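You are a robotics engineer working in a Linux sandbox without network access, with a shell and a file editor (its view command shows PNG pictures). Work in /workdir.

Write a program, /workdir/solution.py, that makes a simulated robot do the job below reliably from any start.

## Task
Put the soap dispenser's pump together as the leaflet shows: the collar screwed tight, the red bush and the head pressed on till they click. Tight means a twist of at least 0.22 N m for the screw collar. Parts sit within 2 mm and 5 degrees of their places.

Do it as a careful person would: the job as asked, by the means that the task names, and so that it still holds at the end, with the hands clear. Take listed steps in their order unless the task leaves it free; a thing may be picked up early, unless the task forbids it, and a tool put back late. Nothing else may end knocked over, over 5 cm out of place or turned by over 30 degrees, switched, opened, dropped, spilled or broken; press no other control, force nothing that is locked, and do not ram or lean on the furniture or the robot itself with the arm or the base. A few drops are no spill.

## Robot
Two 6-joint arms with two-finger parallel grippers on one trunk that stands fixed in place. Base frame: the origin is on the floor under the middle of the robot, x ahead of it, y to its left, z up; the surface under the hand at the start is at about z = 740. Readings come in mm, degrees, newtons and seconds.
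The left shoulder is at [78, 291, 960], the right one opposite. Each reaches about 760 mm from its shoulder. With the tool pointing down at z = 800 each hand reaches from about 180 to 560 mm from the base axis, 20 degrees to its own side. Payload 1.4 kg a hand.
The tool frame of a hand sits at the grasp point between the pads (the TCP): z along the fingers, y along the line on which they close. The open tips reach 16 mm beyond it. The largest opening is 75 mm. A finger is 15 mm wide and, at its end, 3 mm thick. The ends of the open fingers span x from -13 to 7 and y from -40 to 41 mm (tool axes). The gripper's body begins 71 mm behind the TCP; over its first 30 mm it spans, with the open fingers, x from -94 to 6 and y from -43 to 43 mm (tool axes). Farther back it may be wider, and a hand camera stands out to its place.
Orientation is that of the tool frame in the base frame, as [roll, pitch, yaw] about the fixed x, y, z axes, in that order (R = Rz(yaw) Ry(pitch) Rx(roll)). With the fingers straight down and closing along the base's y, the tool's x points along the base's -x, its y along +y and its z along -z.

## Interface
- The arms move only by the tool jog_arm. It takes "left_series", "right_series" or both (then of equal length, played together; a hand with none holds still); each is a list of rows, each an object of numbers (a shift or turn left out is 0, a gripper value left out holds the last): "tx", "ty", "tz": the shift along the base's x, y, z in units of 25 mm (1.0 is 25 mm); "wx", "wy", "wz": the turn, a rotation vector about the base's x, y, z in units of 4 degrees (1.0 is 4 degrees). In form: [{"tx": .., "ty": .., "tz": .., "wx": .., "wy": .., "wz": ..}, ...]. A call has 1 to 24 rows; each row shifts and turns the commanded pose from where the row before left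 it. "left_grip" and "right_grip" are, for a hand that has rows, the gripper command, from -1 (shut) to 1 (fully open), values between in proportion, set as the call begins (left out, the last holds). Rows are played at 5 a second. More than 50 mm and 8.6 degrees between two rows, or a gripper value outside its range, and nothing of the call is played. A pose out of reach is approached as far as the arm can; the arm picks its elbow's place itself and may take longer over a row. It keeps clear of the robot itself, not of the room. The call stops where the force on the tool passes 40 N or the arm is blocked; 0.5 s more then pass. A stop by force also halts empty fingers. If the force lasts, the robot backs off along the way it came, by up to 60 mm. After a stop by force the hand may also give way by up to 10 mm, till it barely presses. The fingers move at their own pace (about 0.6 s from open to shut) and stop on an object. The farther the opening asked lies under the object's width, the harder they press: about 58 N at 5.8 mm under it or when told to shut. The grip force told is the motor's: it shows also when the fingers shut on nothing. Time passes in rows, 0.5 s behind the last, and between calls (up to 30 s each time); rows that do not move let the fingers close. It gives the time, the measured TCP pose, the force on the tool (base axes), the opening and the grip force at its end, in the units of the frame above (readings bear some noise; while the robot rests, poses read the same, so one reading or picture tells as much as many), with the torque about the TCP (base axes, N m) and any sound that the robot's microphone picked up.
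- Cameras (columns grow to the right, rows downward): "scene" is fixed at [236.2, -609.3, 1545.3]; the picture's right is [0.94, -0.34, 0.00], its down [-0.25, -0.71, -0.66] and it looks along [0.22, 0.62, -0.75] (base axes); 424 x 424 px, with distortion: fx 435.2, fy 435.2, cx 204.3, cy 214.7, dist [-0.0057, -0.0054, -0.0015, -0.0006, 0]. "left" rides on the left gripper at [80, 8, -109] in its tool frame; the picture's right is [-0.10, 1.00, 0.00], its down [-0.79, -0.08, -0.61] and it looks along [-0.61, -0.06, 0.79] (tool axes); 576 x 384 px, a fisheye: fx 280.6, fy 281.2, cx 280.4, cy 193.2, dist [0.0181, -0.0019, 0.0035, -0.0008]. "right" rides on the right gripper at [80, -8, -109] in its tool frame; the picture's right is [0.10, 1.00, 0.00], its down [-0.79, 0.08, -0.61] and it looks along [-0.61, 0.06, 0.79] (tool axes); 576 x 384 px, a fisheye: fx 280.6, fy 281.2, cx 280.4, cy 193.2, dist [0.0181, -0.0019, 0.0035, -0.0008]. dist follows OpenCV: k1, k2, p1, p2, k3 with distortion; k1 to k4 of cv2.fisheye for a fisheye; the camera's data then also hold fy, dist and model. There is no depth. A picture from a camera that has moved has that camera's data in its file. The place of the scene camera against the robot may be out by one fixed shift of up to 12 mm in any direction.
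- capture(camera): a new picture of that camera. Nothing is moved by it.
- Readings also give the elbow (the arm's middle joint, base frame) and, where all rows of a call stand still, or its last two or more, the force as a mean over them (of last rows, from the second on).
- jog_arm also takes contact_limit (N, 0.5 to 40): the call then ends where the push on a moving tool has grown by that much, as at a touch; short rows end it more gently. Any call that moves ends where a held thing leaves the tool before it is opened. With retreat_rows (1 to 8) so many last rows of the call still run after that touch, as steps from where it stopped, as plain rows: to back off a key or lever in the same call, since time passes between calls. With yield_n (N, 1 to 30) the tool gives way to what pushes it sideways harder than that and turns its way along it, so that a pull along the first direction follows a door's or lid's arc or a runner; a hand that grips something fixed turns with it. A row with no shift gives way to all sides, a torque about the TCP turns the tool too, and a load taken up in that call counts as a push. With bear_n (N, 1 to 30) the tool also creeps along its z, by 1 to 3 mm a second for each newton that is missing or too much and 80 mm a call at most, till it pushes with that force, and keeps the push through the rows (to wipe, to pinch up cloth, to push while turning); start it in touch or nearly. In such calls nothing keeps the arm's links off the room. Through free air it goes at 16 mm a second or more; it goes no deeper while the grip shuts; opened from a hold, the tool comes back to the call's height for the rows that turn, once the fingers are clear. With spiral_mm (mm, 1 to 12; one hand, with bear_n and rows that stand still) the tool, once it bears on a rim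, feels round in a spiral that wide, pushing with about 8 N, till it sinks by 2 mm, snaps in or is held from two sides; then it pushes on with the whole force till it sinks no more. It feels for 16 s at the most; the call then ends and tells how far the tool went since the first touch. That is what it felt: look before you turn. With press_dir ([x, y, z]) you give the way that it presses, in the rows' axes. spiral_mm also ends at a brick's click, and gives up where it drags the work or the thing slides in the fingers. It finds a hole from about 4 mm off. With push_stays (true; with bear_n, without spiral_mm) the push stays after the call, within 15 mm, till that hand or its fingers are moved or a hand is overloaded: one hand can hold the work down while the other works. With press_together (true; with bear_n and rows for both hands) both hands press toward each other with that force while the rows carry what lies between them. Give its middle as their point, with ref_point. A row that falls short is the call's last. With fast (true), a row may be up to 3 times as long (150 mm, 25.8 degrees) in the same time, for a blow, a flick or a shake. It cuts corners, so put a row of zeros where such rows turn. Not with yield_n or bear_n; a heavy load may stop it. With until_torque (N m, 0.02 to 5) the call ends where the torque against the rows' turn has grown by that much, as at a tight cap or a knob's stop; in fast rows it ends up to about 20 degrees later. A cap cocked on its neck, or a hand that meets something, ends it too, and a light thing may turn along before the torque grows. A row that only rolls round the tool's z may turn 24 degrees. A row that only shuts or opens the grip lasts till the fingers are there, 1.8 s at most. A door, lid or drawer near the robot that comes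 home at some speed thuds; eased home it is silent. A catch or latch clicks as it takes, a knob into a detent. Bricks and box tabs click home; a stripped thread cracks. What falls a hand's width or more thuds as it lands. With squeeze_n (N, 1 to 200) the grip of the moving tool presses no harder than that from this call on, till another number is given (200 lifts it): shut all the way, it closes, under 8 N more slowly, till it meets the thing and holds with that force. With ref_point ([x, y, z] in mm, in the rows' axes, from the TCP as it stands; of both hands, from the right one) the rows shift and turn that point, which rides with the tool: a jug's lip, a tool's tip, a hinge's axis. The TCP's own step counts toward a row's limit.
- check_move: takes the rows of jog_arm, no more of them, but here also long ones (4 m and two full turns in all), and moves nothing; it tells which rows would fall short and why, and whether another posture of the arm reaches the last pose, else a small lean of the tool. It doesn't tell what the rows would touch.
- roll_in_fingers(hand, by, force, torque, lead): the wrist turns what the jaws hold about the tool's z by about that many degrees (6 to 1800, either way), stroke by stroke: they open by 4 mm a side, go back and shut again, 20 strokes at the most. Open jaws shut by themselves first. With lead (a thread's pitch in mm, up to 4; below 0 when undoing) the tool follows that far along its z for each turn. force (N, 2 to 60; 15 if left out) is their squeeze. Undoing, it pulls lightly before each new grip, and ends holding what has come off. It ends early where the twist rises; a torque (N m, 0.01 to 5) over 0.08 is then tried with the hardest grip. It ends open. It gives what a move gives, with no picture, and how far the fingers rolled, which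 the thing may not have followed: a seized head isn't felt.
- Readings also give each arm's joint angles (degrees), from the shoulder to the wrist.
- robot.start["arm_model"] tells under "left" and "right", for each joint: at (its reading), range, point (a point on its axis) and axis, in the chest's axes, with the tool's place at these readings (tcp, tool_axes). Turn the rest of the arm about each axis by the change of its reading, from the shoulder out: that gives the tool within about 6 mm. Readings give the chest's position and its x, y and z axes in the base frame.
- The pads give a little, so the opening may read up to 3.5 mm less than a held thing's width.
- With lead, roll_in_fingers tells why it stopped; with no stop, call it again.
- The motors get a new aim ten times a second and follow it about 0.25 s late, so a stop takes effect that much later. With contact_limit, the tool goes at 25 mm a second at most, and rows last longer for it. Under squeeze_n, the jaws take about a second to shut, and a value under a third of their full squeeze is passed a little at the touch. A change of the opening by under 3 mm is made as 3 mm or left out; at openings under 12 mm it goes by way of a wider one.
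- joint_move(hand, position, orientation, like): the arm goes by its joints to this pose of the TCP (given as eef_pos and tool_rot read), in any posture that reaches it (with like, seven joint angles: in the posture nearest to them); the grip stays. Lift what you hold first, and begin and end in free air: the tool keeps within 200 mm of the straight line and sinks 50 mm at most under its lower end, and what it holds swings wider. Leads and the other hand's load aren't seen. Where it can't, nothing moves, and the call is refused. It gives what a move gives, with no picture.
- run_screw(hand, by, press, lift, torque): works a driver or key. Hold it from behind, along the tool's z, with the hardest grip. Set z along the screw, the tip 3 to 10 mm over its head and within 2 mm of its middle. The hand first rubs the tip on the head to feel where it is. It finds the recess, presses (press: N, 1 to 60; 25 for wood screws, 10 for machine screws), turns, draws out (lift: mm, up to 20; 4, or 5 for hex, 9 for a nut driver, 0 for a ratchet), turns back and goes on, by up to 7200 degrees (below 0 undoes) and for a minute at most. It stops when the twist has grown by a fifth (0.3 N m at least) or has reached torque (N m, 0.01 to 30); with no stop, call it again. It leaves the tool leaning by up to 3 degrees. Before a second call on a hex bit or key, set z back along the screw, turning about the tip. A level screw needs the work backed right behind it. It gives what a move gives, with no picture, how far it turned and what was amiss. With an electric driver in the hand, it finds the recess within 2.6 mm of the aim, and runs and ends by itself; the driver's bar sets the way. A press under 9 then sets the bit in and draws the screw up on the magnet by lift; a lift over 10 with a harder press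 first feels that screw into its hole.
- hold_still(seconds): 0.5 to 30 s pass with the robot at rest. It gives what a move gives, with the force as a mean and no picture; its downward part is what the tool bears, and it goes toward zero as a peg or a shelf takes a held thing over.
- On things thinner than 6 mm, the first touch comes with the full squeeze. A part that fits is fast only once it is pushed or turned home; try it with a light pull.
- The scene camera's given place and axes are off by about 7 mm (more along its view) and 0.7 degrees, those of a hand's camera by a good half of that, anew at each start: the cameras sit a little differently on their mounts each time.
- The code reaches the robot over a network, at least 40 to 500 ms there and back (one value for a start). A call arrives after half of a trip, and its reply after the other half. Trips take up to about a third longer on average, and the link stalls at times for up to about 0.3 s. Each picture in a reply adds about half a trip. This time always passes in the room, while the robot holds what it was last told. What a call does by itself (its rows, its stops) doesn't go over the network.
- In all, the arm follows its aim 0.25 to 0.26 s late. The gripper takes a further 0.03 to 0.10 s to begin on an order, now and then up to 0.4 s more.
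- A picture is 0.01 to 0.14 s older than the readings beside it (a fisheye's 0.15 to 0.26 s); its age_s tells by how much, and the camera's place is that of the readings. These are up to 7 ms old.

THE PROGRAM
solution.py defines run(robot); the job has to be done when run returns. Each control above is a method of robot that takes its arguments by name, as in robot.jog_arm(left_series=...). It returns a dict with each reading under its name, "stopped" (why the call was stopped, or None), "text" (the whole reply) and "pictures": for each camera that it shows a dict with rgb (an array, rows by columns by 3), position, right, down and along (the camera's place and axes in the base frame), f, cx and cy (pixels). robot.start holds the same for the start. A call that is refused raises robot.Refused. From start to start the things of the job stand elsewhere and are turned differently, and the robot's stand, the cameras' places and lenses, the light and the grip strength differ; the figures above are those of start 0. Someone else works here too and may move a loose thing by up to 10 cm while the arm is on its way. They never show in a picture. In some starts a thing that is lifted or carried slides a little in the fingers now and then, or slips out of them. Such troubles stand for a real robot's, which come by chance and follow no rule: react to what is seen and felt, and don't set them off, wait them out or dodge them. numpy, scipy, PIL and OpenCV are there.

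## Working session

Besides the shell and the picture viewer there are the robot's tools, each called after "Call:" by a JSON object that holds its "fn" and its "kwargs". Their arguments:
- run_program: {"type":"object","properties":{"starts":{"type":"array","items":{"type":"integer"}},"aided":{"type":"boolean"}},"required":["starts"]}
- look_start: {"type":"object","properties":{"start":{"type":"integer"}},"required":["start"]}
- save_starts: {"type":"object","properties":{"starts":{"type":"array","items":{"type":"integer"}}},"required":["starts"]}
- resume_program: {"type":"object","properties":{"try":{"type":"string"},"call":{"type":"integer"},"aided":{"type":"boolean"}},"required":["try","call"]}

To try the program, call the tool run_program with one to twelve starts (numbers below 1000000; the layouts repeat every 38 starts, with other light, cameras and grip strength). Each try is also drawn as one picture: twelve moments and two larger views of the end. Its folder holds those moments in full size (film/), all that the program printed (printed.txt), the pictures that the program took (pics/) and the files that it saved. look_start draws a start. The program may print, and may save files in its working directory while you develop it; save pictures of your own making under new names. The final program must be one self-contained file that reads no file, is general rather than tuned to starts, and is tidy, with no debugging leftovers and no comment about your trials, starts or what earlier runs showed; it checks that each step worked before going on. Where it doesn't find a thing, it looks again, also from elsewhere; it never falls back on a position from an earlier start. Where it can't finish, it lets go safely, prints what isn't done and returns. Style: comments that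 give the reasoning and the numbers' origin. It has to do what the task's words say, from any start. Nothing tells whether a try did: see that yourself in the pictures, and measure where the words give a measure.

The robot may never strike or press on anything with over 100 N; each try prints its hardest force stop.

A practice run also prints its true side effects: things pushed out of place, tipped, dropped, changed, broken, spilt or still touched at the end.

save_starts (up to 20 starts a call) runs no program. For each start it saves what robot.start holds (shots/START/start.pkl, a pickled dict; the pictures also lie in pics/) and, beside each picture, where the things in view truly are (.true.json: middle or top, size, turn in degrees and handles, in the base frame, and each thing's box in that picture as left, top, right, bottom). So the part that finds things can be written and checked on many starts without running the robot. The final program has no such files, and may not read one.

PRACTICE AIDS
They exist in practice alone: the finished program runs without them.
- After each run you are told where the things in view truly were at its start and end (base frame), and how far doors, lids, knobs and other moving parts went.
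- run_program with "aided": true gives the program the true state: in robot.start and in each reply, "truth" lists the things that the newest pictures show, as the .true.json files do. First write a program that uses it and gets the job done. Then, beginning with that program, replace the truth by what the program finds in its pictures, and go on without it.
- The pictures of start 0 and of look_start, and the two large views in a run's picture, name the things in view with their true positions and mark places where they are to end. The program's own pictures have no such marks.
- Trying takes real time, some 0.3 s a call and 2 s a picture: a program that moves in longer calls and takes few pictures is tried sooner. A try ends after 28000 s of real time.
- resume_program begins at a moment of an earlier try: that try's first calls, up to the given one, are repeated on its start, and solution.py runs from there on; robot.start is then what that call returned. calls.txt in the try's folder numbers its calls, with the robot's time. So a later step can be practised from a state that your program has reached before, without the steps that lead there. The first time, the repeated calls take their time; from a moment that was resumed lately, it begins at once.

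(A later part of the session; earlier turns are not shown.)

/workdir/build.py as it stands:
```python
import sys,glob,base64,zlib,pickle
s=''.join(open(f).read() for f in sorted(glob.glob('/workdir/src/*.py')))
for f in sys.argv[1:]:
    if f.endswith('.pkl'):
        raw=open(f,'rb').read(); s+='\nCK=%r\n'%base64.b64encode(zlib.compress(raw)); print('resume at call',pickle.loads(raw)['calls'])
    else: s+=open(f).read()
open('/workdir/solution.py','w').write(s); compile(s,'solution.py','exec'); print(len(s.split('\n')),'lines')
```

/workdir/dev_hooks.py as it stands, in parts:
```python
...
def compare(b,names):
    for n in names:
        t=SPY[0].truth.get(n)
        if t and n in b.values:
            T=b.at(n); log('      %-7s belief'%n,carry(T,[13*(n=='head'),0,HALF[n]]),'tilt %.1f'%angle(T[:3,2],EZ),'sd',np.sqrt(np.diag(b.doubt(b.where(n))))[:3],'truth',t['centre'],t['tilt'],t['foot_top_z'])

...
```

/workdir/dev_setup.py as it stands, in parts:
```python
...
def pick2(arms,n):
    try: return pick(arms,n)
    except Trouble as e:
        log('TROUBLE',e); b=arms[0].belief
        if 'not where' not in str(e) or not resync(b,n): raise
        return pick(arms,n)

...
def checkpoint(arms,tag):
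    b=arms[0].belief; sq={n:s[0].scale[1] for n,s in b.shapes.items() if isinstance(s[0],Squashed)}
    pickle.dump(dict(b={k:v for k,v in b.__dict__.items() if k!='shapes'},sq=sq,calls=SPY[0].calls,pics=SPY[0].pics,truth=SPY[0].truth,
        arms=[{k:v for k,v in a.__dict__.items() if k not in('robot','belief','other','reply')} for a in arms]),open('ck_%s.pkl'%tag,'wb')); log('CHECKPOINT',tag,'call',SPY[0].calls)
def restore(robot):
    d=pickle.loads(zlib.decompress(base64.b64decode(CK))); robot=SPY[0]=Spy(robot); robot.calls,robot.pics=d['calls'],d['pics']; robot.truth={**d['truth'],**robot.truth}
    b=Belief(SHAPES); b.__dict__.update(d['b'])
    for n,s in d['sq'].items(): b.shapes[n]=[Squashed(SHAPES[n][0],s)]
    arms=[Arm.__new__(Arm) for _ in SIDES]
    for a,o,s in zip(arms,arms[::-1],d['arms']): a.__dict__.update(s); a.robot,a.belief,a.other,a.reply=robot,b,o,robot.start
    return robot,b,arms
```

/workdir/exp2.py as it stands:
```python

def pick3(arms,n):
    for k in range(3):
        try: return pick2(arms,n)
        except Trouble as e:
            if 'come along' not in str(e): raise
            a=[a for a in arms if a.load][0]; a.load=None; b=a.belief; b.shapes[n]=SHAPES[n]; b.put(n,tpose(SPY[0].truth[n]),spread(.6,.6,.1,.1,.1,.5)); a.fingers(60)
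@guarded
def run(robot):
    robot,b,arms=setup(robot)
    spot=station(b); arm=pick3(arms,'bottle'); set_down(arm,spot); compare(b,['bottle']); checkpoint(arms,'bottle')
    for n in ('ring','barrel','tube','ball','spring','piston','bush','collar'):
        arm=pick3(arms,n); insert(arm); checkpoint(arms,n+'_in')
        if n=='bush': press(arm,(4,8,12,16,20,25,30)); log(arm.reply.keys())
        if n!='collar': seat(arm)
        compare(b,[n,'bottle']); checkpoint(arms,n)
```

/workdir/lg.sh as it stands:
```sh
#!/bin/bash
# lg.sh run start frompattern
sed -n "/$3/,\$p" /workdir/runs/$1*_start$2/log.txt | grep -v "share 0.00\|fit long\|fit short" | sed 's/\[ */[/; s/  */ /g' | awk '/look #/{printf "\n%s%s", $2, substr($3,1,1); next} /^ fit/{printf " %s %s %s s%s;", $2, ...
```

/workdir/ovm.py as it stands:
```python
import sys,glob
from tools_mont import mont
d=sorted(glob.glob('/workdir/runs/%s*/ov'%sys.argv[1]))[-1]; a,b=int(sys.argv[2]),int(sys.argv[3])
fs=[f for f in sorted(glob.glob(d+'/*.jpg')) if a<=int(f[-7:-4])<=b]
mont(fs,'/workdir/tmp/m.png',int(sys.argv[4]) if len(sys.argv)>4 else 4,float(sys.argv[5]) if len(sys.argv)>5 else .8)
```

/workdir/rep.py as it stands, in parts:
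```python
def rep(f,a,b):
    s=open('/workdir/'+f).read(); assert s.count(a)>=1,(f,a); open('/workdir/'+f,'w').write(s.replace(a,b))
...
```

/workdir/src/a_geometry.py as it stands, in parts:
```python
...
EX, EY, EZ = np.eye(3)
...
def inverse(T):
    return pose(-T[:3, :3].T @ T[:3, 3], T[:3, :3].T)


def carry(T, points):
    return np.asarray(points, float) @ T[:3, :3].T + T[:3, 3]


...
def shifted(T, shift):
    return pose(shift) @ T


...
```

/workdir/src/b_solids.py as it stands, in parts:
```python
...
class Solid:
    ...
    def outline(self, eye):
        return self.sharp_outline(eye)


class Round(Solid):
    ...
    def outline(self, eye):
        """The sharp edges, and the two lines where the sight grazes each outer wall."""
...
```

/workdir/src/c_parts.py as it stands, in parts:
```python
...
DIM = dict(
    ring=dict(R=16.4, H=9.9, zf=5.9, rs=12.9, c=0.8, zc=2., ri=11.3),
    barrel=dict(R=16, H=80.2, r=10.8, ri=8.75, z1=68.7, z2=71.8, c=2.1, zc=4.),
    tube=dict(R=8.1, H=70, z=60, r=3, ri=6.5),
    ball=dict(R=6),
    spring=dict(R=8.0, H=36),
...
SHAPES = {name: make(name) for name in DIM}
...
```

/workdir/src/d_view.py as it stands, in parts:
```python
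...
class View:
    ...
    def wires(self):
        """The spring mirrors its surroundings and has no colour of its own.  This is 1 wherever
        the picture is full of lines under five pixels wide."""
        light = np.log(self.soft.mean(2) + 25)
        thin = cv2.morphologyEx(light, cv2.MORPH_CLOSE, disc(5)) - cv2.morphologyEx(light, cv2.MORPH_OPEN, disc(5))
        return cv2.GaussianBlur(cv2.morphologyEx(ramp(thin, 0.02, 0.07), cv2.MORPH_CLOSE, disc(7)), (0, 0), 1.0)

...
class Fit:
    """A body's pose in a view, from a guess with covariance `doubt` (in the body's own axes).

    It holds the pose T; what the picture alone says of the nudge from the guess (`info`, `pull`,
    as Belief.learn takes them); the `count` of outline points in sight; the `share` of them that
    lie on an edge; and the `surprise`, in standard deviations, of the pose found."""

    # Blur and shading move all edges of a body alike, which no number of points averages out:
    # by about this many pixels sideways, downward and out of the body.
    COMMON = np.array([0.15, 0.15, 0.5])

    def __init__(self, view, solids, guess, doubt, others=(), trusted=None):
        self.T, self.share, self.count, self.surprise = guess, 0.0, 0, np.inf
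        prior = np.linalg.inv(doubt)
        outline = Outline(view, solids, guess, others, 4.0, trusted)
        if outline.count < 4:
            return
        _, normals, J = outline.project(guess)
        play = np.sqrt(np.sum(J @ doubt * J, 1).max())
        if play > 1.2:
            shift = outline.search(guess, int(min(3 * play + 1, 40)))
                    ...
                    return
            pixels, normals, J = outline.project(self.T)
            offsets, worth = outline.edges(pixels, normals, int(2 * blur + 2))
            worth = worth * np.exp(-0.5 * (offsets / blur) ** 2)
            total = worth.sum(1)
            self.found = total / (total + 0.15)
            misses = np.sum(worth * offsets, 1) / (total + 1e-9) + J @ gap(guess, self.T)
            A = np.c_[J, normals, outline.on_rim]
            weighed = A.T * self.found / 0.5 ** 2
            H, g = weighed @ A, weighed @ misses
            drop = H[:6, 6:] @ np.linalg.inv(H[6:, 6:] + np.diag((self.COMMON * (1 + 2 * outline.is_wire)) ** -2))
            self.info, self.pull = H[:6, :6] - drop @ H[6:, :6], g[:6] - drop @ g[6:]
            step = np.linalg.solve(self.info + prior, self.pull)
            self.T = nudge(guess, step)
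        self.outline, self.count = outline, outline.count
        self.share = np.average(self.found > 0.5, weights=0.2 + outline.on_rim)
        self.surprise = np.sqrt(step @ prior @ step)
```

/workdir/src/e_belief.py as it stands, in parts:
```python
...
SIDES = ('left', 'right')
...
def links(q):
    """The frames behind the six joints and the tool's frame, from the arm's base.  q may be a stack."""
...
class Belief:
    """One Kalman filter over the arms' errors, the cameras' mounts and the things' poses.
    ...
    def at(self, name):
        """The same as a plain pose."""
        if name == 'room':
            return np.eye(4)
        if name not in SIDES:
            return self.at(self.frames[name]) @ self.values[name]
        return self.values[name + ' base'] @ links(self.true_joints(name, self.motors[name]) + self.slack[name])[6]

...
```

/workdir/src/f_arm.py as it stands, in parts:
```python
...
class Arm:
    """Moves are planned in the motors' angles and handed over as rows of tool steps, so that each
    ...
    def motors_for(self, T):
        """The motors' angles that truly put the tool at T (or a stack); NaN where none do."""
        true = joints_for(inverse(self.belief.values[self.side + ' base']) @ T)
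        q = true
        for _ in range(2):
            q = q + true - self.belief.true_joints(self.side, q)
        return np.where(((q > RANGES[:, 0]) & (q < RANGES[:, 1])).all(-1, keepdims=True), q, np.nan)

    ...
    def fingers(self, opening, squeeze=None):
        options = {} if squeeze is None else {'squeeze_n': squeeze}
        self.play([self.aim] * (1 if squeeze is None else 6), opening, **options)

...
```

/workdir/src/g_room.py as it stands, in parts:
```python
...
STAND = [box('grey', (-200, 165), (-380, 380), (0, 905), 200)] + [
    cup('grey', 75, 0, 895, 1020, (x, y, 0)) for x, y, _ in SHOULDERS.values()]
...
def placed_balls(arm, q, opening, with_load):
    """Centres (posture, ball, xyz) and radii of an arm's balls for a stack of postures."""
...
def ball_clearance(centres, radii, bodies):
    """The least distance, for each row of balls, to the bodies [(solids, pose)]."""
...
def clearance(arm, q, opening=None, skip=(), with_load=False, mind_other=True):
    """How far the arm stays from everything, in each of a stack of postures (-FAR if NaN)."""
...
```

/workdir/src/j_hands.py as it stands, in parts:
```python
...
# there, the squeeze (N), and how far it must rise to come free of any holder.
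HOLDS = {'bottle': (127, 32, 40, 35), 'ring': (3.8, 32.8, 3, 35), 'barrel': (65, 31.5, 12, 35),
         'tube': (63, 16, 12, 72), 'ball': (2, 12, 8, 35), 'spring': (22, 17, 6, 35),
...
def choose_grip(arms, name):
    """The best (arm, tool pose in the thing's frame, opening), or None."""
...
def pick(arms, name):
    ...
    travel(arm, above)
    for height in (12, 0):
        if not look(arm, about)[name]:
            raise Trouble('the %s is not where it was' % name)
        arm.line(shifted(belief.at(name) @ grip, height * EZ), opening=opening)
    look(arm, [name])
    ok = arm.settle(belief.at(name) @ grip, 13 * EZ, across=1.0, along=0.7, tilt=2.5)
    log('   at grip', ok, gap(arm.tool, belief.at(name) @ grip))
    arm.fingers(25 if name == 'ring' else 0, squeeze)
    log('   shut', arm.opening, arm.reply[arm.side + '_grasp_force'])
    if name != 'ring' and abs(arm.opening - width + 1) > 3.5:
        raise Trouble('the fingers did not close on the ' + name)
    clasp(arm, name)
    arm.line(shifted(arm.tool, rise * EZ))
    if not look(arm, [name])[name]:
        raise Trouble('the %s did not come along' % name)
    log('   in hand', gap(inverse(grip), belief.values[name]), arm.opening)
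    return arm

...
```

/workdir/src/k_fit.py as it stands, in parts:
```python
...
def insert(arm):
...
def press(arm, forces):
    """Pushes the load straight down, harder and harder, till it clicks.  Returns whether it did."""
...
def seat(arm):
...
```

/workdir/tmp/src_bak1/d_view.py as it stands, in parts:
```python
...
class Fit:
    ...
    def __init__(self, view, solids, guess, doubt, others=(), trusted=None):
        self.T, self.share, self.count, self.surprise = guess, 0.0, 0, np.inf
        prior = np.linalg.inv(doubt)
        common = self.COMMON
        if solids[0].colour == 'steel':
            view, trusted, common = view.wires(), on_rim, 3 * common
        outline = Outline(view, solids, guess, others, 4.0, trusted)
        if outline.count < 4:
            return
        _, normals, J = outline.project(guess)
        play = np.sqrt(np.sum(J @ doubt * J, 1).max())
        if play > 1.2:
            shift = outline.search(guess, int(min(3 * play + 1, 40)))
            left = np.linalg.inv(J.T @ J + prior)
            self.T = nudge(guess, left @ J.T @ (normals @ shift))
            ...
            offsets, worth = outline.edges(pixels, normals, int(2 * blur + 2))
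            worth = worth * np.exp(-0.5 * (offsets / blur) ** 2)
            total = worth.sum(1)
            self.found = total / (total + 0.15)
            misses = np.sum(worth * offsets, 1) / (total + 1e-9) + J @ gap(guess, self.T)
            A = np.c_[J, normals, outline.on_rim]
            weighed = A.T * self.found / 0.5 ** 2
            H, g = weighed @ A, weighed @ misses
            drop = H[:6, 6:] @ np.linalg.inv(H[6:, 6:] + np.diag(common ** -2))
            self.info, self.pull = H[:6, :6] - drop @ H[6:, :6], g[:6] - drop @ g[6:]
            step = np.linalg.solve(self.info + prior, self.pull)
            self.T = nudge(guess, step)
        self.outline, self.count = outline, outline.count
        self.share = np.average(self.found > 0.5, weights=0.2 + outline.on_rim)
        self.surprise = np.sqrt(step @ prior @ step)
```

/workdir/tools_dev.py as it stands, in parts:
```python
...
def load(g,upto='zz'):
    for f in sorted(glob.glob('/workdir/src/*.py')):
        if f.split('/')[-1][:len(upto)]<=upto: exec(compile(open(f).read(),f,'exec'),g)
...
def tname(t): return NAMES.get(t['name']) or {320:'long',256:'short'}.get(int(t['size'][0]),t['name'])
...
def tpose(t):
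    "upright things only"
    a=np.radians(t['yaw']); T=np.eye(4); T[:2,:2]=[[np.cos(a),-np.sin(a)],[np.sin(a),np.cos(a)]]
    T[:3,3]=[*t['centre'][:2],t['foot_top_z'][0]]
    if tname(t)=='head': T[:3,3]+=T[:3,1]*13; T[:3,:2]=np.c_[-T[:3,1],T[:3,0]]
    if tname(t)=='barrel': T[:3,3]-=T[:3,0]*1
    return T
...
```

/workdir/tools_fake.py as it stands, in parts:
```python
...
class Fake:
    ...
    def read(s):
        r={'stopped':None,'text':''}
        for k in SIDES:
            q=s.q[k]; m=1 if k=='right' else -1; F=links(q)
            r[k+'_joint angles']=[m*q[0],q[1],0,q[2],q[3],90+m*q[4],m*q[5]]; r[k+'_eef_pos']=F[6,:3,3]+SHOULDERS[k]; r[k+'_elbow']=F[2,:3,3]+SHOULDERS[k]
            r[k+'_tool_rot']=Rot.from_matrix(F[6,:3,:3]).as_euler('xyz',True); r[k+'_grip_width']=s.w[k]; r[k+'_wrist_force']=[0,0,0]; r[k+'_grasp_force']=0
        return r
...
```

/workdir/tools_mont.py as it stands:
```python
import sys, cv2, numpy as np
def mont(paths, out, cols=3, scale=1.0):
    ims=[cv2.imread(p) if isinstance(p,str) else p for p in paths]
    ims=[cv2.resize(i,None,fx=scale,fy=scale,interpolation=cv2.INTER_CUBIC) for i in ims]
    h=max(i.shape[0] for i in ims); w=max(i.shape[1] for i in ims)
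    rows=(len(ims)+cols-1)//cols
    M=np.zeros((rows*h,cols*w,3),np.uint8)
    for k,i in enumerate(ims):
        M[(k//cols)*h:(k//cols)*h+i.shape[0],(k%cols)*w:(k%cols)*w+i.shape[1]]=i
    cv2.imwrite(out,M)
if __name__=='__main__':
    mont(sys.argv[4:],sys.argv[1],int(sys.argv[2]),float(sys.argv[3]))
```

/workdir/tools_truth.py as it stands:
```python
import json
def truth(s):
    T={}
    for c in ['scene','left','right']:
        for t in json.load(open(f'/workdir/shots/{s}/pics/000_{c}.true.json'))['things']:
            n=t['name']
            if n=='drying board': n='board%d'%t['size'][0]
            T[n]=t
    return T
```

View /workdir/tmp/m.png

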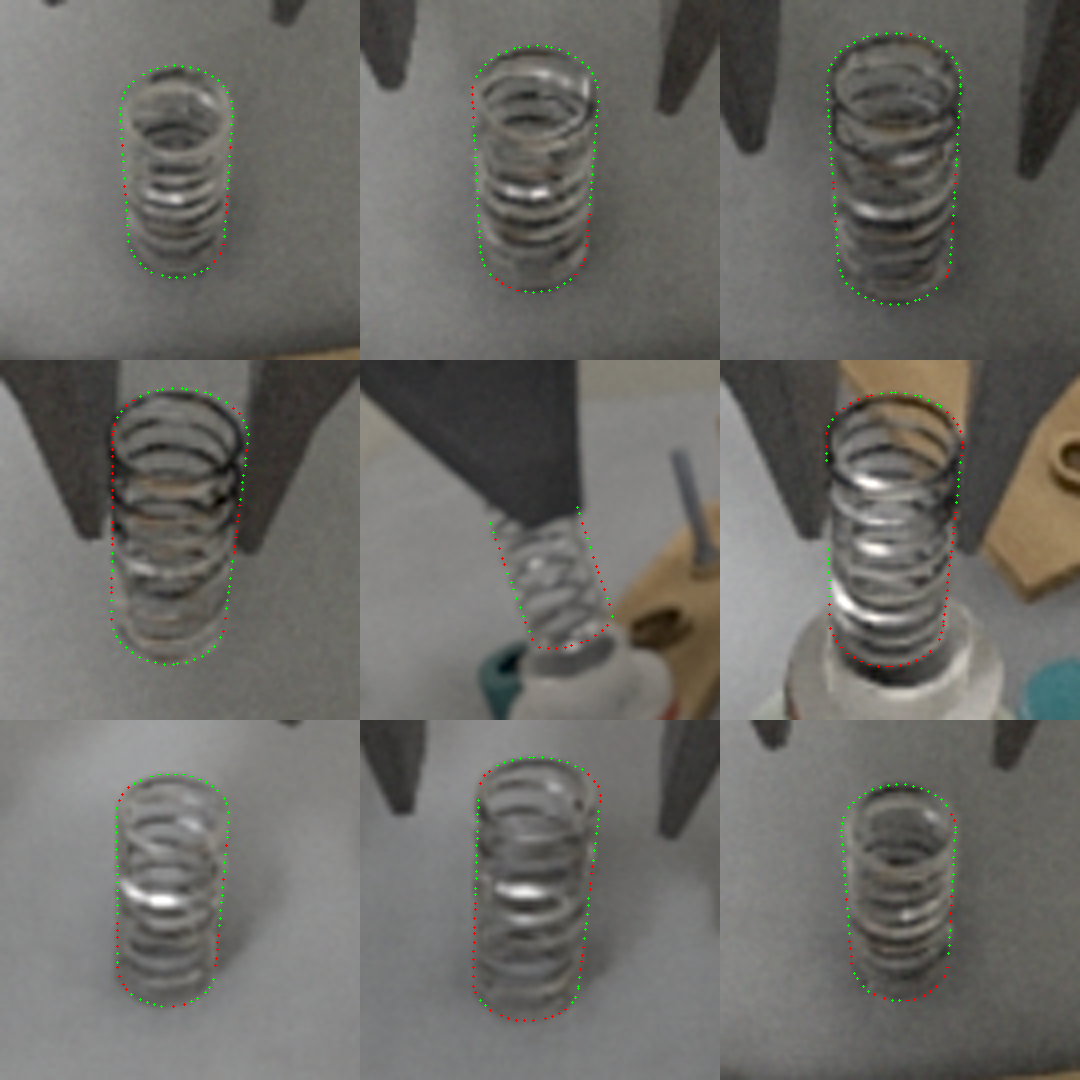

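```bash
cd /workdir; export OMP_NUM_THREADS=1; for f in a_geometry b_solids c_parts d_view; do cp tmp/src_bak1/$f.py src/; done; cat > tmp/ed.py <<'E'
import sys; sys.path.insert(0,'/workdir')
from rep import *
rep('src/d_view.py',"""        self.share = np.average(self.found > 0.5, weights=0.2 + outline.on_rim)
""","""        self.share = np.average(self.found > 0.5, weights=0.2 + outline.on_rim) / self.USUAL.get(solids[0].colour, 1)
""")
rep('src/d_view.py',"""    COMMON = np.array([0.15, 0.15, 0.5])
""","""    COMMON = np.array([0.15, 0.15, 0.5])
    # The spring's outline is lost in any clutter behind it, and the pale bottle's on the table.
    USUAL = {'steel': 0.5, 'green': 0.85}
""")
rep('src/d_view.py',"""        common = self.COMMON
        if solids[0].colour == 'steel':
            view, trusted, common = view.wires(), on_rim, 3 * common
""","""        coarse = 1
        if solids[0].colour == 'steel':
            view, trusted, coarse = view.wires(), on_rim, 2.5
""")
rep('src/d_view.py',"self.found / 0.5 ** 2","self.found / (0.5 * coarse) ** 2")
rep('src/d_view.py',"np.diag(common ** -2)","np.diag((self.COMMON * coarse) ** -2)")
rep('src/j_hands.py',"'ring': (3.8, 32.8, 3, 35)","'ring': (4.5, 32.8, 4, 35)")
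rep('src/j_hands.py',"arm.fingers(25 if name == 'ring' else 0, squeeze)","arm.fingers(0, squeeze)")
rep('src/j_hands.py',"if name != 'ring' and abs(arm.opening - width + 1) > 3.5:","if abs(arm.opening - (17 if name == 'ring' else width - 1)) > 4:")
E
python3 tmp/ed.py; python3 build.py dev_hooks.py dev_setup.py exp2.py
```

```text
1580 lines
```

Call:
{"fn": "run_program", "kwargs": {"starts": [4,16,8], "aided": true}}

```text
start 4: the program ran to its end; ended at 145 s after 87 calls; force stops 0; side effects: pump bottle is still touched; pump barrel is still touched; picture: runs/022_start4/film.png
truly, at the start (base frame, mm): soap dispenser middle [516.0, -29.0, 811.0], turned 96.0 degrees; seal ring middle [569.0, -213.0, 745.0], turned 28.0 degrees; pump barrel middle [554.0, 174.0, 780.0], turned 119.0 degrees; dip tube middle [448.0, -413.0, 789.0], turned -83.0 degrees; valve ball middle [354.0, 80.0, 746.0], turned 103.0 degrees; pump spring middle [379.0, -86.0, 758.0], turned -132.0 degrees; pump piston middle [441.0, -350.0, 785.0], turned -83.0 degrees; guide bush middle [436.0, 31.0, 747.0], turned 68.0 degrees; screw collar middle [559.0, -126.0, 751.0], turned -116.0 degrees; pump head middle [478.0, 106.0, 765.0], turned 52.0 degrees; drying board middle [434.0, -286.0, 777.0], turned -83.0 degrees; drying board middle [436.0, 173.0, 771.0], turned -88.0 degrees
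truly, at the end (base frame, mm): soap dispenser middle [210.0, -57.0, 815.0], turned 175.0 degrees; seal ring middle [210.0, -69.0, 884.0], turned 116.0 degrees; pump barrel middle [341.0, -11.0, 934.0], turned 77.0 degrees; dip tube middle [448.0, -413.0, 789.0], turned -83.0 degrees; valve ball middle [354.0, 80.0, 746.0], turned 103.0 degrees; pump spring middle [379.0, -86.0, 758.0], turned -132.0 degrees; pump piston middle [441.0, -350.0, 785.0], turned -83.0 degrees; guide bush middle [436.0, 31.0, 747.0], turned 68.0 degrees; screw collar middle [559.0, -126.0, 751.0], turned -116.0 degrees; pump head middle [478.0, 106.0, 765.0], turned 52.0 degrees; drying board middle [436.0, 173.0, 771.0], turned -88.0 degrees; drying board middle [434.0, -286.0, 777.0], turned -83.0 degrees; leaflet middle [734.0, -112.0, 873.0], turned -85.0 degrees
FAILED ^^^^^^^^^^^^^^^
  File "solution.py", line 1374, in enter
    raise Trouble('the %s and the %s are not both in sight' % (name, host))
<run_path>.Trouble: the barrel and the ring are not both in sight

start 16: the program ran to its end; ended at 55 s after 36 calls; force stops 0; side effects: none; picture: runs/022_start16/film.png
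truly, at the start (base frame, mm): soap dispenser middle [532.0, 15.0, 811.0], turned -86.0 degrees; seal ring middle [415.0, -35.0, 745.0], turned -110.0 degrees; pump barrel middle [460.0, 367.0, 780.0], turned 98.0 degrees; dip tube middle [460.0, -398.0, 789.0], turned -90.0 degrees; valve ball middle [367.0, 272.0, 746.0], turned 18.0 degrees; pump spring middle [534.0, -378.0, 758.0], turned -132.0 degrees; pump piston middle [461.0, -334.0, 785.0], turned -90.0 degrees; guide bush middle [366.0, -207.0, 747.0], turned -112.0 degrees; screw collar middle [498.0, -209.0, 763.0], turned 11.0 degrees; pump head middle [378.0, 24.0, 753.0], turned -91.0 degrees; drying board middle [455.0, 200.0, 771.0], turned -90.0 degrees; drying board middle [461.0, -270.0, 777.0], turned -90.0 degrees
truly, at the end (base frame, mm): soap dispenser middle [485.0, 21.0, 811.0], turned -83.0 degrees; seal ring middle [415.0, -35.0, 745.0], turned -110.0 degrees; pump barrel middle [460.0, 367.0, 780.0], turned 98.0 degrees; dip tube middle [460.0, -398.0, 789.0], turned -90.0 degrees; valve ball middle [367.0, 272.0, 746.0], turned 18.0 degrees; pump spring middle [534.0, -378.0, 758.0], turned -132.0 degrees; pump piston middle [461.0, -334.0, 785.0], turned -90.0 degrees; guide bush middle [366.0, -207.0, 747.0], turned -112.0 degrees; screw collar middle [498.0, -209.0, 763.0], turned 11.0 degrees; pump head middle [378.0, 24.0, 753.0], turned -91.0 degrees; drying board middle [455.0, 200.0, 771.0], turned -90.0 degrees; drying board middle [461.0, -270.0, 777.0], turned -90.0 degrees; leaflet middle [759.0, -40.0, 873.0], turned -97.0 degrees
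FAILED rouble('the %s arm stopped: %s' % (arm.side, stopped))
<run_path>.Trouble: the left arm stopped: stopped in row 6 (left hand): the held thing left the tool; the commanded pose is now the measured one

start 8: the program ran to its end; ended at 131 s after 96 calls; force stops 0; side effects: none; picture: runs/022_start8/film.png
truly, at the start (base frame, mm): soap dispenser middle [549.0, 10.0, 811.0], turned 177.0 degrees; seal ring middle [552.0, -155.0, 745.0], turned -140.0 degrees; pump barrel middle [445.0, 340.0, 780.0], turned 176.0 degrees; dip tube middle [455.0, -298.0, 789.0], turned -90.0 degrees; valve ball middle [382.0, 198.0, 746.0], turned 35.0 degrees; pump spring middle [390.0, -325.0, 758.0], turned 102.0 degrees; pump piston middle [455.0, -234.0, 785.0], turned -90.0 degrees; guide bush middle [431.0, 37.0, 747.0], turned 168.0 degrees; screw collar middle [368.0, 25.0, 751.0], turned -78.0 degrees; pump head middle [545.0, 217.0, 753.0], turned -34.0 degrees; drying board middle [474.0, 196.0, 771.0], turned -92.0 degrees; drying board middle [455.0, -170.0, 777.0], turned -90.0 degrees
truly, at the end (base frame, mm): soap dispenser middle [298.0, -33.0, 811.0], turned -165.0 degrees; seal ring middle [298.0, -33.0, 881.0], turned -105.0 degrees; pump barrel middle [298.0, -33.0, 858.0], turned 117.0 degrees; dip tube middle [455.0, -298.0, 789.0], turned -90.0 degrees; valve ball middle [382.0, 198.0, 746.0], turned 35.0 degrees; pump spring middle [390.0, -325.0, 758.0], turned 102.0 degrees; pump piston middle [455.0, -234.0, 785.0], turned -90.0 degrees; guide bush middle [431.0, 37.0, 747.0], turned 168.0 degrees; screw collar middle [368.0, 25.0, 751.0], turned -78.0 degrees; pump head middle [545.0, 217.0, 753.0], turned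 -34.0 degrees; drying board middle [455.0, -170.0, 777.0], turned -90.0 degrees; drying board middle [474.0, 196.0, 771.0], turned -92.0 degrees; leaflet middle [721.0, 5.0, 873.0], turned -87.0 degrees
FAILED k
    travel(arm, above)
    ~~~~~~^^^^^^^^^^^^
  File "solution.py", line 1054, in travel
    raise Trouble('no free way for the %s arm' % arm.side)
<run_path>.Trouble: no free way for the right arm
```

```bash
cd /workdir; export OMP_NUM_THREADS=1; ./lg.sh 022 4 "^pick ring" | head -42; ./lg.sh 022 16 "^pick bottle" | head -12; ./lg.sh 022 8 "^pick ring" | head -50;  python3 ovm.py 022_start4 16 30 5 .65
```

```text
pick ring right opening 46.8 pitch 20
#13r ring 198 0.99 s2.6;
#14r ring 218 0.98 s0.5;
#15r ring 228 0.99 s2.7;
 at grip True [-0.02 -0.06 -0.29 0.03 0.8 -0.04]
 shut 18.4 2.9
#16r ring 161 0.95 s2.3;
 in hand [0.26 0. 2.45 0.74 0.14 -19.43] 18.4
#17l ring 57 0.93 s1.3; bottle 219 1.10 s1.9;
#18r ring 161 0.92 s2.2; bottle 443 0.94 s0.8;
#19l ring 60 0.92 s0.9; bottle 197 1.05 s0.6;
#20r ring 160 0.93 s2.1; bottle 413 0.97 s1.1;
 lined up True [0.21 0.46 2.42] tilt 0.1 sd [0.21 0.28 0.17 0.29 0.13 3.2 ]
 dipped [-0.01 0.32 0.13] [-0.5 -1.7 0.9]
 lower [-0.23 0.17 0.28] [1.2 1. 0.2]
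 in [-0.23 0.17 0.28] [1.2 1. 0.2]
#21l ring 41 0.98 s1.5; bottle 191 1.05 s1.0;
CHECKPOINT ring_in call 61
#22l bottle 170 0.47 s0.8; bottle* 206 0.61 s7.5;
#23r ring 184 0.03 s2.0; ring* 177 0.47 s5.1; bottle 344 0.41 s3.4; bottle* 381 0.55 s4.6;
 seated [0. -0. 136.] tilt 0.0
 ring belief [339.5 -12.63 881.06] tilt 0.0 sd [0.68 0.76 1.5 ] truth [335.0, -17.0, 899.0] 2 [893.0, 904.0]
 bottle belief [339.46 -12.66 811.06] tilt 0.0 sd [0.6 0.53 0.1 ] truth [333.0, -19.0, 829.0] 2 [756.0, 901.0]
CHECKPOINT ring call 65
pick barrel left opening 45.5 pitch 20
#24l barrel 279 0.96 s2.9;
#25l barrel 307 0.99 s1.4;
#26l barrel 320 0.98 s1.4;
 at grip True [0.29 0.22 -0.4 0.3 0.61 0.53]
 shut 31.3 13.7
#27l barrel 324 0.97 s1.0;
 in hand [-0.37 0.29 2.01 0.6 -0.09 -0.54] 31.3
#28r barrel 141 0.95 s2.0; bottle 353 0.01 s1.5;
#29l barrel 323 0.93 s0.5;
Traceback (most recent call last):
 File "solution.py", line 1537, in run
 try: f(robot)
 ~^^^^^^^
 File "solution.py", line 1576, in run
 arm=pick3(arms,n); insert(arm); checkpoint(arms,n+'_in')
 ~~~~~~^^^^^

pick bottle left opening 46 pitch 30
#7l bottle 349 0.91 s1.0;
#8l bottle 451 0.95 s1.9;
#9l bottle 460 0.95 s1.4;
 at grip False [-0.16 0.1 1.03 0.2 -0.71 -0.45]
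 shut 32.3 35.2
#10l bottle 451 0.92 s1.1;
 in hand [2.07 1.53 -1.06 0.36 -0.63 3.85] 32.3
 ! 36 jog_arm stopped in row 6 (left hand): the held thing left the tool; the commanded pose is now the measured one | left joints allow a turn about the tool's z of: [110.0, -120.0] / stopped in row 
Traceback (most recent call last):
 File "solution.py", line 1537, in run

pick ring right opening 46.8 pitch 10
#13r ring 196 0.96 s1.3;
#14r ring 216 0.98 s1.5;
#15r ring 235 0.97 s1.2;
 at grip True [0.34 -0.25 0.37 -0.01 0.3 -0.41]
 shut 17.1 4.8
#16r ring 172 0.90 s3.7;
 in hand [2.94 -0.81 -0.5 -0.04 0.05 164.19] 17.1
#17l ring 63 0.88 s2.1; bottle 179 1.03 s1.8;
#18r ring 173 0.93 s2.1; bottle 409 0.97 s3.1;
#19l ring 69 0.92 s0.8; bottle 167 0.97 s0.7;
#20r ring 173 0.92 s1.6; bottle 405 0.97 s1.4;
 lined up True [0.42 0.4 2.03] tilt 0.5 sd [0.14 0.15 0.16 0.28 0.16 3.91]
 dipped [0.11 -0.05 -0.22] [-0.8 -1.6 0.4]
 lower [-1.08 -0.49 -0.58] [0. 0.3 1.3]
 in [-1.08 -0.49 -0.58] [0. 0.3 1.3]
#21l ring 51 0.86 s1.0; bottle 161 0.93 s0.7;
CHECKPOINT ring_in call 59
#22l ring 114 0.98 s0.7; bottle 141 0.90 s0.8;
#23r ring 199 0.99 s2.0; bottle 339 0.86 s0.8;
 seated [0.16 -0.68 136.32] tilt 0.3
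 ring belief [295.82 -33.61 881.37] tilt 0.3 sd [0.47 0.53 0.17] truth [297.0, -32.0, 881.0] 0 [876.0, 886.0]
 bottle belief [295.95 -34.19 811.05] tilt 0.1 sd [0.51 0.58 0.1 ] truth [298.0, -33.0, 811.0] 0 [740.0, 882.0]
CHECKPOINT ring call 63
pick barrel left opening 45.5 pitch 10
#24l barrel 288 0.97 s1.6;
#25l barrel 320 0.98 s1.9;
#26l barrel 341 0.97 s1.4;
 at grip True [0.31 0.21 0.54 -0.04 -0.06 -1.64]
 shut 30.5 9.4
#27l barrel 323 0.91 s0.9;
 in hand [-0.19 0.81 -0.35 0.62 0.16 1.9 ] 30.5
#28r barrel 140 0.93 s2.3; ring 100 0.96 s1.4; bottle 127 0.95 s1.5;
#29l barrel 322 0.80 s0.7; ring 117 0.91 s4.6; ring* 120 0.92 s2.3; bottle 290 0.90 s3.3;
#30r barrel 124 0.92 s1.7; ring 79 0.95 s2.2; bottle 128 0.95 s0.7;
#31l barrel 321 0.80 s2.8; ring 100 0.91 s1.4; bottle 314 0.88 s1.5;
 lined up True [0.31 -0.74 2.26] tilt 0.1 sd [ 0.24 0.32 0.21 0.37 0.46 11.38]
 dipped [-1.1 1.35 -0.39] [-2.8 2.9 0.1]
 lower [-1.24 1.49 54.31] [ 1.8 -3.1 0.9]
 lower [-0.67 0.96 42.85] [ 1.9 -3. 1.5]
 lower [-0.92 1.63 27.15] [ 0.6 -3.6 0.1]
 lower [0.28 0.14 10.66] [-0.1 -0.2 0.7]
 lower [0.74 -0.11 1.43] [0. 0.4 1.2]
 in [0.74 -0.11 1.43] [0. 0.4 1.2]
#32r barrel 37 0.57 s1.6; barrel* 78 0.18 s3.0; bottle 116 0.98 s2.1;
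CHECKPOINT barrel_in call 92
#33r barrel 144 0.95 s2.4; bottle 119 0.97 s1.9;
#34l barrel 238 0.96 s2.5; bottle 336 0.88 s6.6; bottle* 337 0.90 s2.2;
 seated [-0.68 -0.18 78.16] tilt 0.4
```

View /workdir/runs/022_start4/film.png

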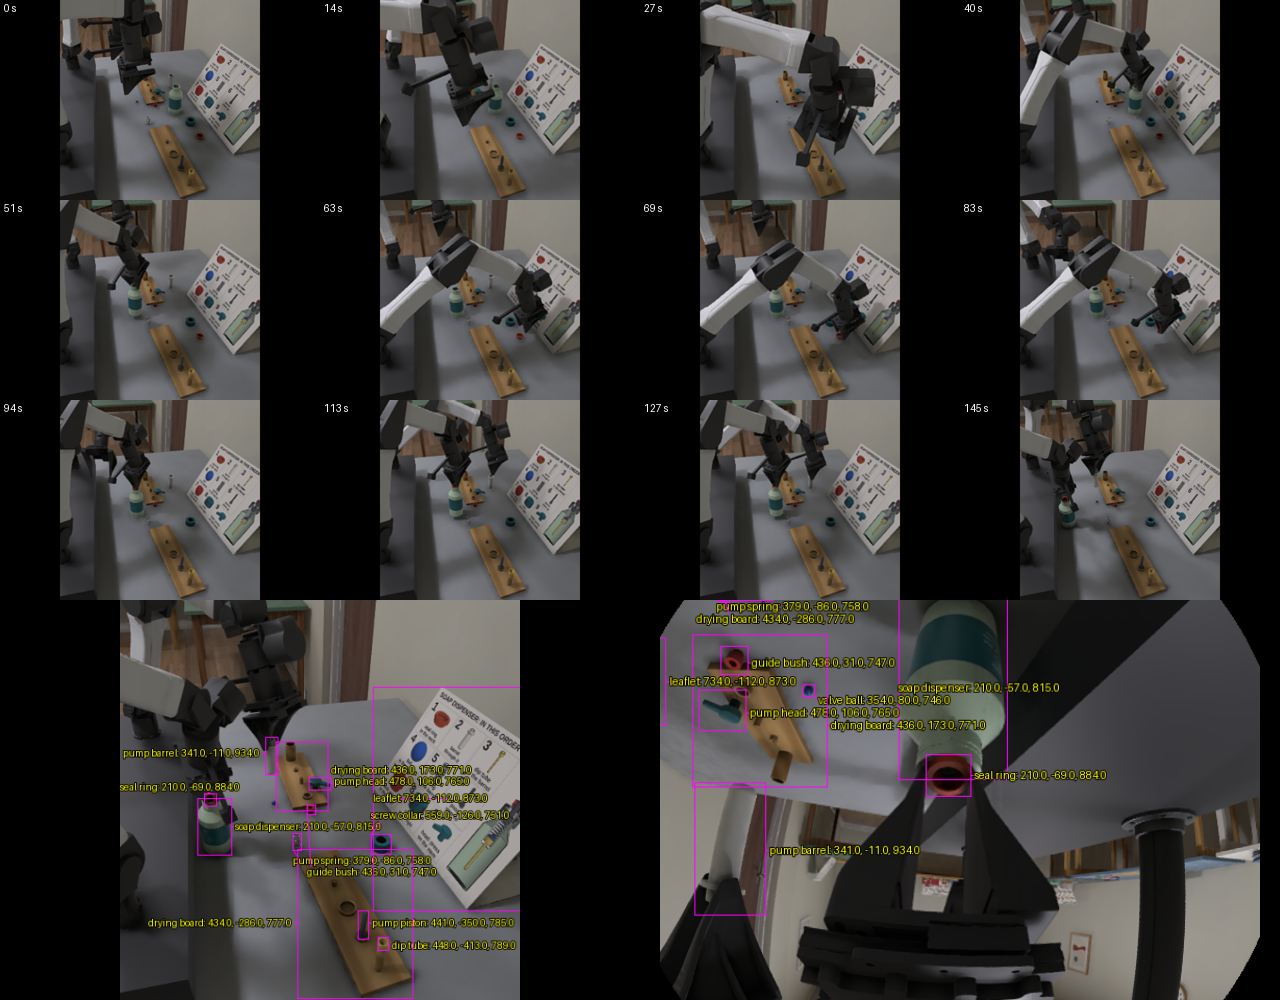

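```bash
cd /workdir; export OMP_NUM_THREADS=1; python3 - <<'E'
import pickle,cv2,numpy as np
ims=[]
for n in (20,21,22,23):
    d=pickle.load(open('/workdir/runs/022_start4/ov/%03d.pkl'%n,'rb')); print(n,d['side'],[(k,v[1]) for k,v in d['tools'].items()])
    ims.append(np.clip(d['pic']['rgb'][::-1,::-1,::-1]*1.3,0,255).astype(np.uint8))
cv2.imwrite('/workdir/tmp/m.png',np.vstack([np.hstack(ims[:2]),np.hstack(ims[2:])]))
E
sed -n 58,68p runs/022_start4/calls.txt; grep "!" runs/022_start16/log.txt; ./lg.sh 022 8 "CHECKPOINT barrel_in" | head -20
```

```text
20 right [('right', 18.4), ('left', 75.1)]
21 left [('left', 75.1), ('right', 18.4)]
22 left [('left', 75.1), ('right', 21.3)]
23 right [('right', 21.3), ('left', 75.1)]
58 94.5 s jog_arm
59 95.6 s jog_arm
60 96.8 s jog_arm
61 97.0 s capture
62 103.1 s jog_arm
63 104.9 s jog_arm
64 105.1 s capture
65 105.9 s capture
66 112.9 s jog_arm
67 113.8 s jog_arm
68 114.1 s capture
   ! 36 jog_arm stopped in row 6 (left hand): the held thing left the tool; the commanded pose is now the measured one | left joints allow a turn about the tool's z of: [110.0, -120.0] / stopped in row 6 (left hand): the held thing left the tool; the commanded pose is now the measured one

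CHECKPOINT barrel_in call 92
#33r barrel 144 0.95 s2.4; bottle 119 0.97 s1.9;
#34l barrel 238 0.96 s2.5; bottle 336 0.88 s6.6; bottle* 337 0.90 s2.2;
 seated [-0.68 -0.18 78.16] tilt 0.4
 barrel belief [296.25 -32.56 858.24] tilt 0.4 sd [0.72 0.84 0.32] truth [298.0, -33.0, 858.0] 0 [818.0, 898.0]
 bottle belief [295.94 -33.07 811.08] tilt 0.7 sd [0.63 0.68 0.21] truth [298.0, -33.0, 811.0] 0 [740.0, 882.0]
CHECKPOINT barrel call 96
pick tube right opening 30 pitch 10
TROUBLE no free way for the right arm
Traceback (most recent call last):
 File "solution.py", line 1537, in run
 try: f(robot)
 ~^^^^^^^
 File "solution.py", line 1576, in run
 arm=pick3(arms,n); insert(arm); checkpoint(arms,n+'_in')
 File "solution.py", line 1567, in pick3
 try: return pick2(arms,n)
 ~~~~~^^^^^^^^
 File "solution.py", line 1546, in pick2
```

View /workdir/tmp/m.png

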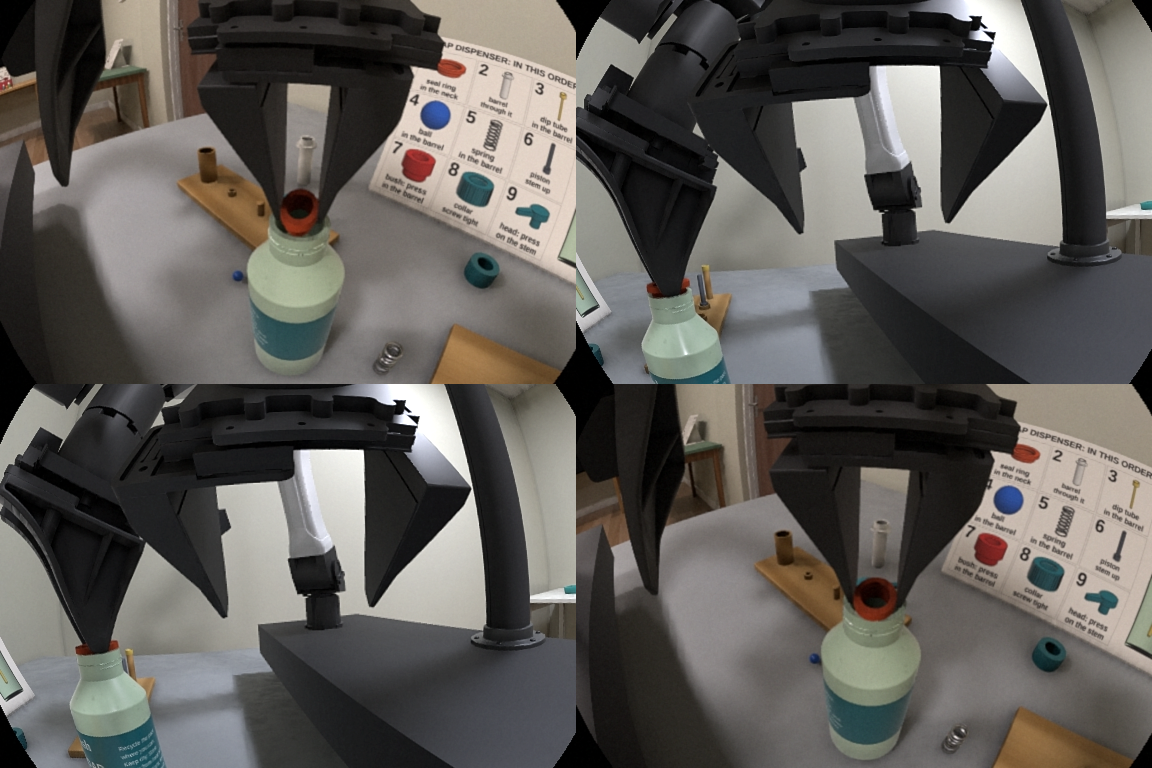

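```bash
cd /workdir; export OMP_NUM_THREADS=1
cat > tmp/t2.py <<'E'
import sys; sys.path.insert(0,'/workdir')
from tools_dev import *; load(globals()); from tools_truth import truth
for s in range(38):
    T={tname(t):t for t in truth(s).values()}
    for n,t in T.items():
        if n in('long','short','leaflet','bottle'): continue
        on=''
        for bn in('long','short'):
            if bn in T:
                p=carry(inverse(tpose(T[bn])),t['centre'])
                if abs(p[0])<DIM[bn]['L']+25 and abs(p[1])<44+25 and n not in('tube','piston'): on='%s %s'%(bn,p.round())
        if t['tilt']>3 and n!='ball' or (on and t['foot_top_z'][0]>742): print(s,n,'tilt',t['tilt'],t['centre'],t['foot_top_z'],on)
E
python3 tmp/t2.py
```

```text
0 bush tilt 180 [486.0, 36.0, 747.0] [740.0, 755.0] 
1 spring tilt 90 [589.0, -171.0, 748.0] [736.0, 760.0] 
1 bush tilt 90 [603.0, 91.0, 750.0] [735.0, 765.0] 
3 bush tilt 180 [579.0, 62.0, 747.0] [740.0, 755.0] 
3 collar tilt 23 [503.0, -161.0, 759.0] [737.0, 780.0] 
4 head tilt 0 [478.0, 106.0, 765.0] [752.0, 777.0] short [68. 40. 25.]
5 barrel tilt 0 [435.0, 273.0, 792.0] [752.0, 832.0] short [-119.   45.   52.]
5 head tilt 0 [313.0, 101.0, 765.0] [752.0, 777.0] short [ 79. -29.  25.]
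6 barrel tilt 86 [590.0, 377.0, 753.0] [729.0, 778.0] 
6 bush tilt 0 [398.0, 118.0, 759.0] [752.0, 767.0] short [127. -38.  19.]
7 spring tilt 0 [396.0, -48.0, 770.0] [752.0, 788.0] long [-104.   -7.   30.]
7 collar tilt 20 [337.0, -107.0, 758.0] [738.0, 777.0] long [-42. -63.  18.]
9 ball tilt 0 [519.0, 100.0, 758.0] [752.0, 764.0] short [122.  24.  18.]
9 bush tilt 0 [529.0, 147.0, 759.0] [752.0, 767.0] short [77. 41. 19.]
10 ring tilt 61 [373.0, -322.0, 754.0] [734.0, 773.0] long [ 98. -49.  14.]
10 collar tilt 24 [496.0, -180.0, 759.0] [739.0, 779.0] long [-56.  58.  19.]
11 head tilt 90 [448.0, 136.0, 762.0] [735.0, 789.0] short [-13. -37.  22.]
12 barrel tilt 86 [577.0, 334.0, 753.0] [735.0, 771.0] 
12 spring tilt 0 [550.0, -150.0, 770.0] [752.0, 788.0] long [-143.    0.   30.]
13 collar tilt 24 [336.0, -26.0, 759.0] [736.0, 781.0] long [-164.  -39.   19.]
14 ring tilt 33 [449.0, -166.0, 751.0] [736.0, 766.0] long [-161.   53.   11.]
14 barrel tilt 86 [560.0, 131.0, 753.0] [735.0, 771.0] 
14 bush tilt 180 [527.0, -6.0, 747.0] [740.0, 755.0] 
15 collar tilt 19 [513.0, -261.0, 757.0] [739.0, 775.0] long [ 73. -65.  17.]
16 collar tilt 0 [498.0, -209.0, 763.0] [752.0, 775.0] long [-61.  37.  23.]
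17 spring tilt 0 [398.0, -238.0, 770.0] [752.0, 788.0] long [  4. -36.  30.]
19 ring tilt 58 [405.0, -180.0, 753.0] [733.0, 773.0] long [-40. -50.  13.]
19 spring tilt 0 [492.0, -225.0, 770.0] [752.0, 788.0] long [ 5. 37. 30.]
20 bush tilt 0 [522.0, 207.0, 759.0] [752.0, 767.0] short [-57.  17.  19.]
21 ring tilt 38 [604.0, -224.0, 751.0] [736.0, 767.0] 
21 collar tilt 22 [478.0, -339.0, 758.0] [737.0, 780.0] 
22 ring tilt 46 [458.0, -32.0, 752.0] [732.0, 772.0] long [-151.   51.   12.]
22 collar tilt 22 [405.0, -232.0, 758.0] [738.0, 779.0] long [ 23. -61.  18.]
24 ball tilt 0 [451.0, 85.0, 758.0] [752.0, 764.0] short [96. 25. 18.]
25 ball tilt 0 [526.0, 238.0, 758.0] [752.0, 764.0] short [-60. -37.  18.]
26 ball tilt 0 [423.0, 205.0, 758.0] [752.0, 764.0] short [22. 39. 18.]
26 collar tilt 27 [392.0, -250.0, 759.0] [738.0, 780.0] long [113. -55.  19.]
26 head tilt 0 [419.0, 156.0, 765.0] [752.0, 777.0] short [71. 35. 25.]
27 bush tilt 0 [526.0, 200.0, 759.0] [752.0, 767.0] short [11. 26. 19.]
28 ring tilt 0 [398.0, -286.0, 757.0] [752.0, 762.0] long [-51.  32.  17.]
28 spring tilt 0 [344.0, -463.0, 770.0] [752.0, 788.0] long [120. -38.  30.]
28 bush tilt 0 [317.0, 39.0, 759.0] [752.0, 767.0] short [-49. -36.  19.]
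29 ring tilt 44 [518.0, -278.0, 752.0] [734.0, 770.0] long [90. 52. 12.]
29 barrel tilt 0 [424.0, 390.0, 792.0] [752.0, 832.0] short [-108.  -30.   52.]
31 barrel tilt 0 [499.0, 268.0, 792.0] [752.0, 832.0] short [76. 13. 52.]
32 barrel tilt 86 [556.0, 268.0, 753.0] [735.0, 771.0] 
33 ring tilt 35 [408.0, -287.0, 751.0] [734.0, 768.0] long [ 68. -55.  11.]
34 bush tilt 0 [589.0, 340.0, 759.0] [752.0, 767.0] short [-83.  21.  19.]
36 ring tilt 0 [466.0, -285.0, 757.0] [752.0, 762.0] long [-53. -30.  17.]
37 ring tilt 0 [528.0, -65.0, 757.0] [752.0, 762.0] long [-57.  43.  17.]
```

```bash
cd /workdir; export OMP_NUM_THREADS=1; cat >> tools_fake.py <<'E'
def fake_from(f):
    d=pickle.load(open(f,'rb')); robot=Fake(); b=Belief(SHAPES); b.__dict__.update(d['b'])
    arms=[Arm.__new__(Arm) for _ in SIDES]
    for a,o,s in zip(arms,arms[::-1],d['arms']):
        a.__dict__.update(s); a.robot,a.belief,a.other=robot,b,o; robot.q[a.side]=a.q.copy(); a.bias=np.zeros(6); a.aim=a.q.copy(); robot.T[a.side]=links(a.q)[6]; robot.w[a.side]=a.opening
    return robot,b,arms
log=print
E
cat > tmp/t1.py <<'E'
import sys; sys.path.insert(0,'/workdir')
from tools_dev import *; load(globals()); exec(open('/workdir/tools_fake.py').read())
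robot,b,arms=fake_from('/workdir/runs/022_start8/ck_barrel.pkl')
arm,grip,o=choose_grip(arms,'tube'); goal=arm.motors_for(shifted(b.at('tube')@grip,35*EZ)); print(arm.q,goal,arm.tool,arm.other.q)
q=np.array([arm.q,goal]); print(clearance(arm,q),clearance(arm,q,mind_other=False))
c,r=placed_balls(arm,q,75,False); print(ball_clearance(c,r,[(STAND,np.eye(4))]))
for n in SHAPES:
    if n in b.values: print(n,ball_clearance(c,r,[(SHAPES[n],b.at(n))]))
qq=arm.q+(goal-arm.q)*np.linspace(0,1,20)[:,None]; print(clearance(arm,qq))
E
python3 tmp/t1.py
```

```text
[ 62.62 -32.42 140.2   25.48 -17.43 -18.72] [ 1.14 27.85 94.41 44.04  1.51  0.08] [[ -0.03  -1.     0.02 157.71]
 [ -0.71   0.03   0.71 -55.77]
 [ -0.71   0.01  -0.71 958.05]
 [  0.     0.     0.     1.  ]] [-55.01  30.82  74.63  63.55   1.02   1.58]
[14.86 26.24] [14.86 26.24]
[14.86 26.24]
ring [40. 40.]
barrel [40. 40.]
tube [40. 40.]
ball [40. 40.]
spring [40. 40.]
piston [40.   38.91]
bush [40. 40.]
collar [40. 40.]
head [40. 40.]
bottle [40. 40.]
long [40. 40.]
short [40. 40.]
leaflet [40. 40.]
[ 14.86  19.01   7.1  -12.93 -32.41 -49.66 -55.49 -61.32 -62.89 -50.77 -36.96 -17.67   5.09  29.    34.52  32.61  30.42  28.58  27.19  26.24]
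```

```bash
cd /workdir; export OMP_NUM_THREADS=1; cat > exp6.py <<'E'
@guarded
def run(robot):
    robot,b,arms=restore(robot)
    for n in ('spring','piston','bush','collar'):
        arm=pick2(arms,n); insert(arm); checkpoint(arms,n+'_in')
        if n=='bush': press(arm,(4,8,12,16,20,25,30)); log(arm.reply.keys())
        if n!='collar': seat(arm)
        compare(b,[n,'bottle']); checkpoint(arms,n)
E
python3 build.py dev_hooks.py dev_setup.py runs/020_start16/ck_ball.pkl exp6.py
```

```text
resume at call 167
1574 lines
```

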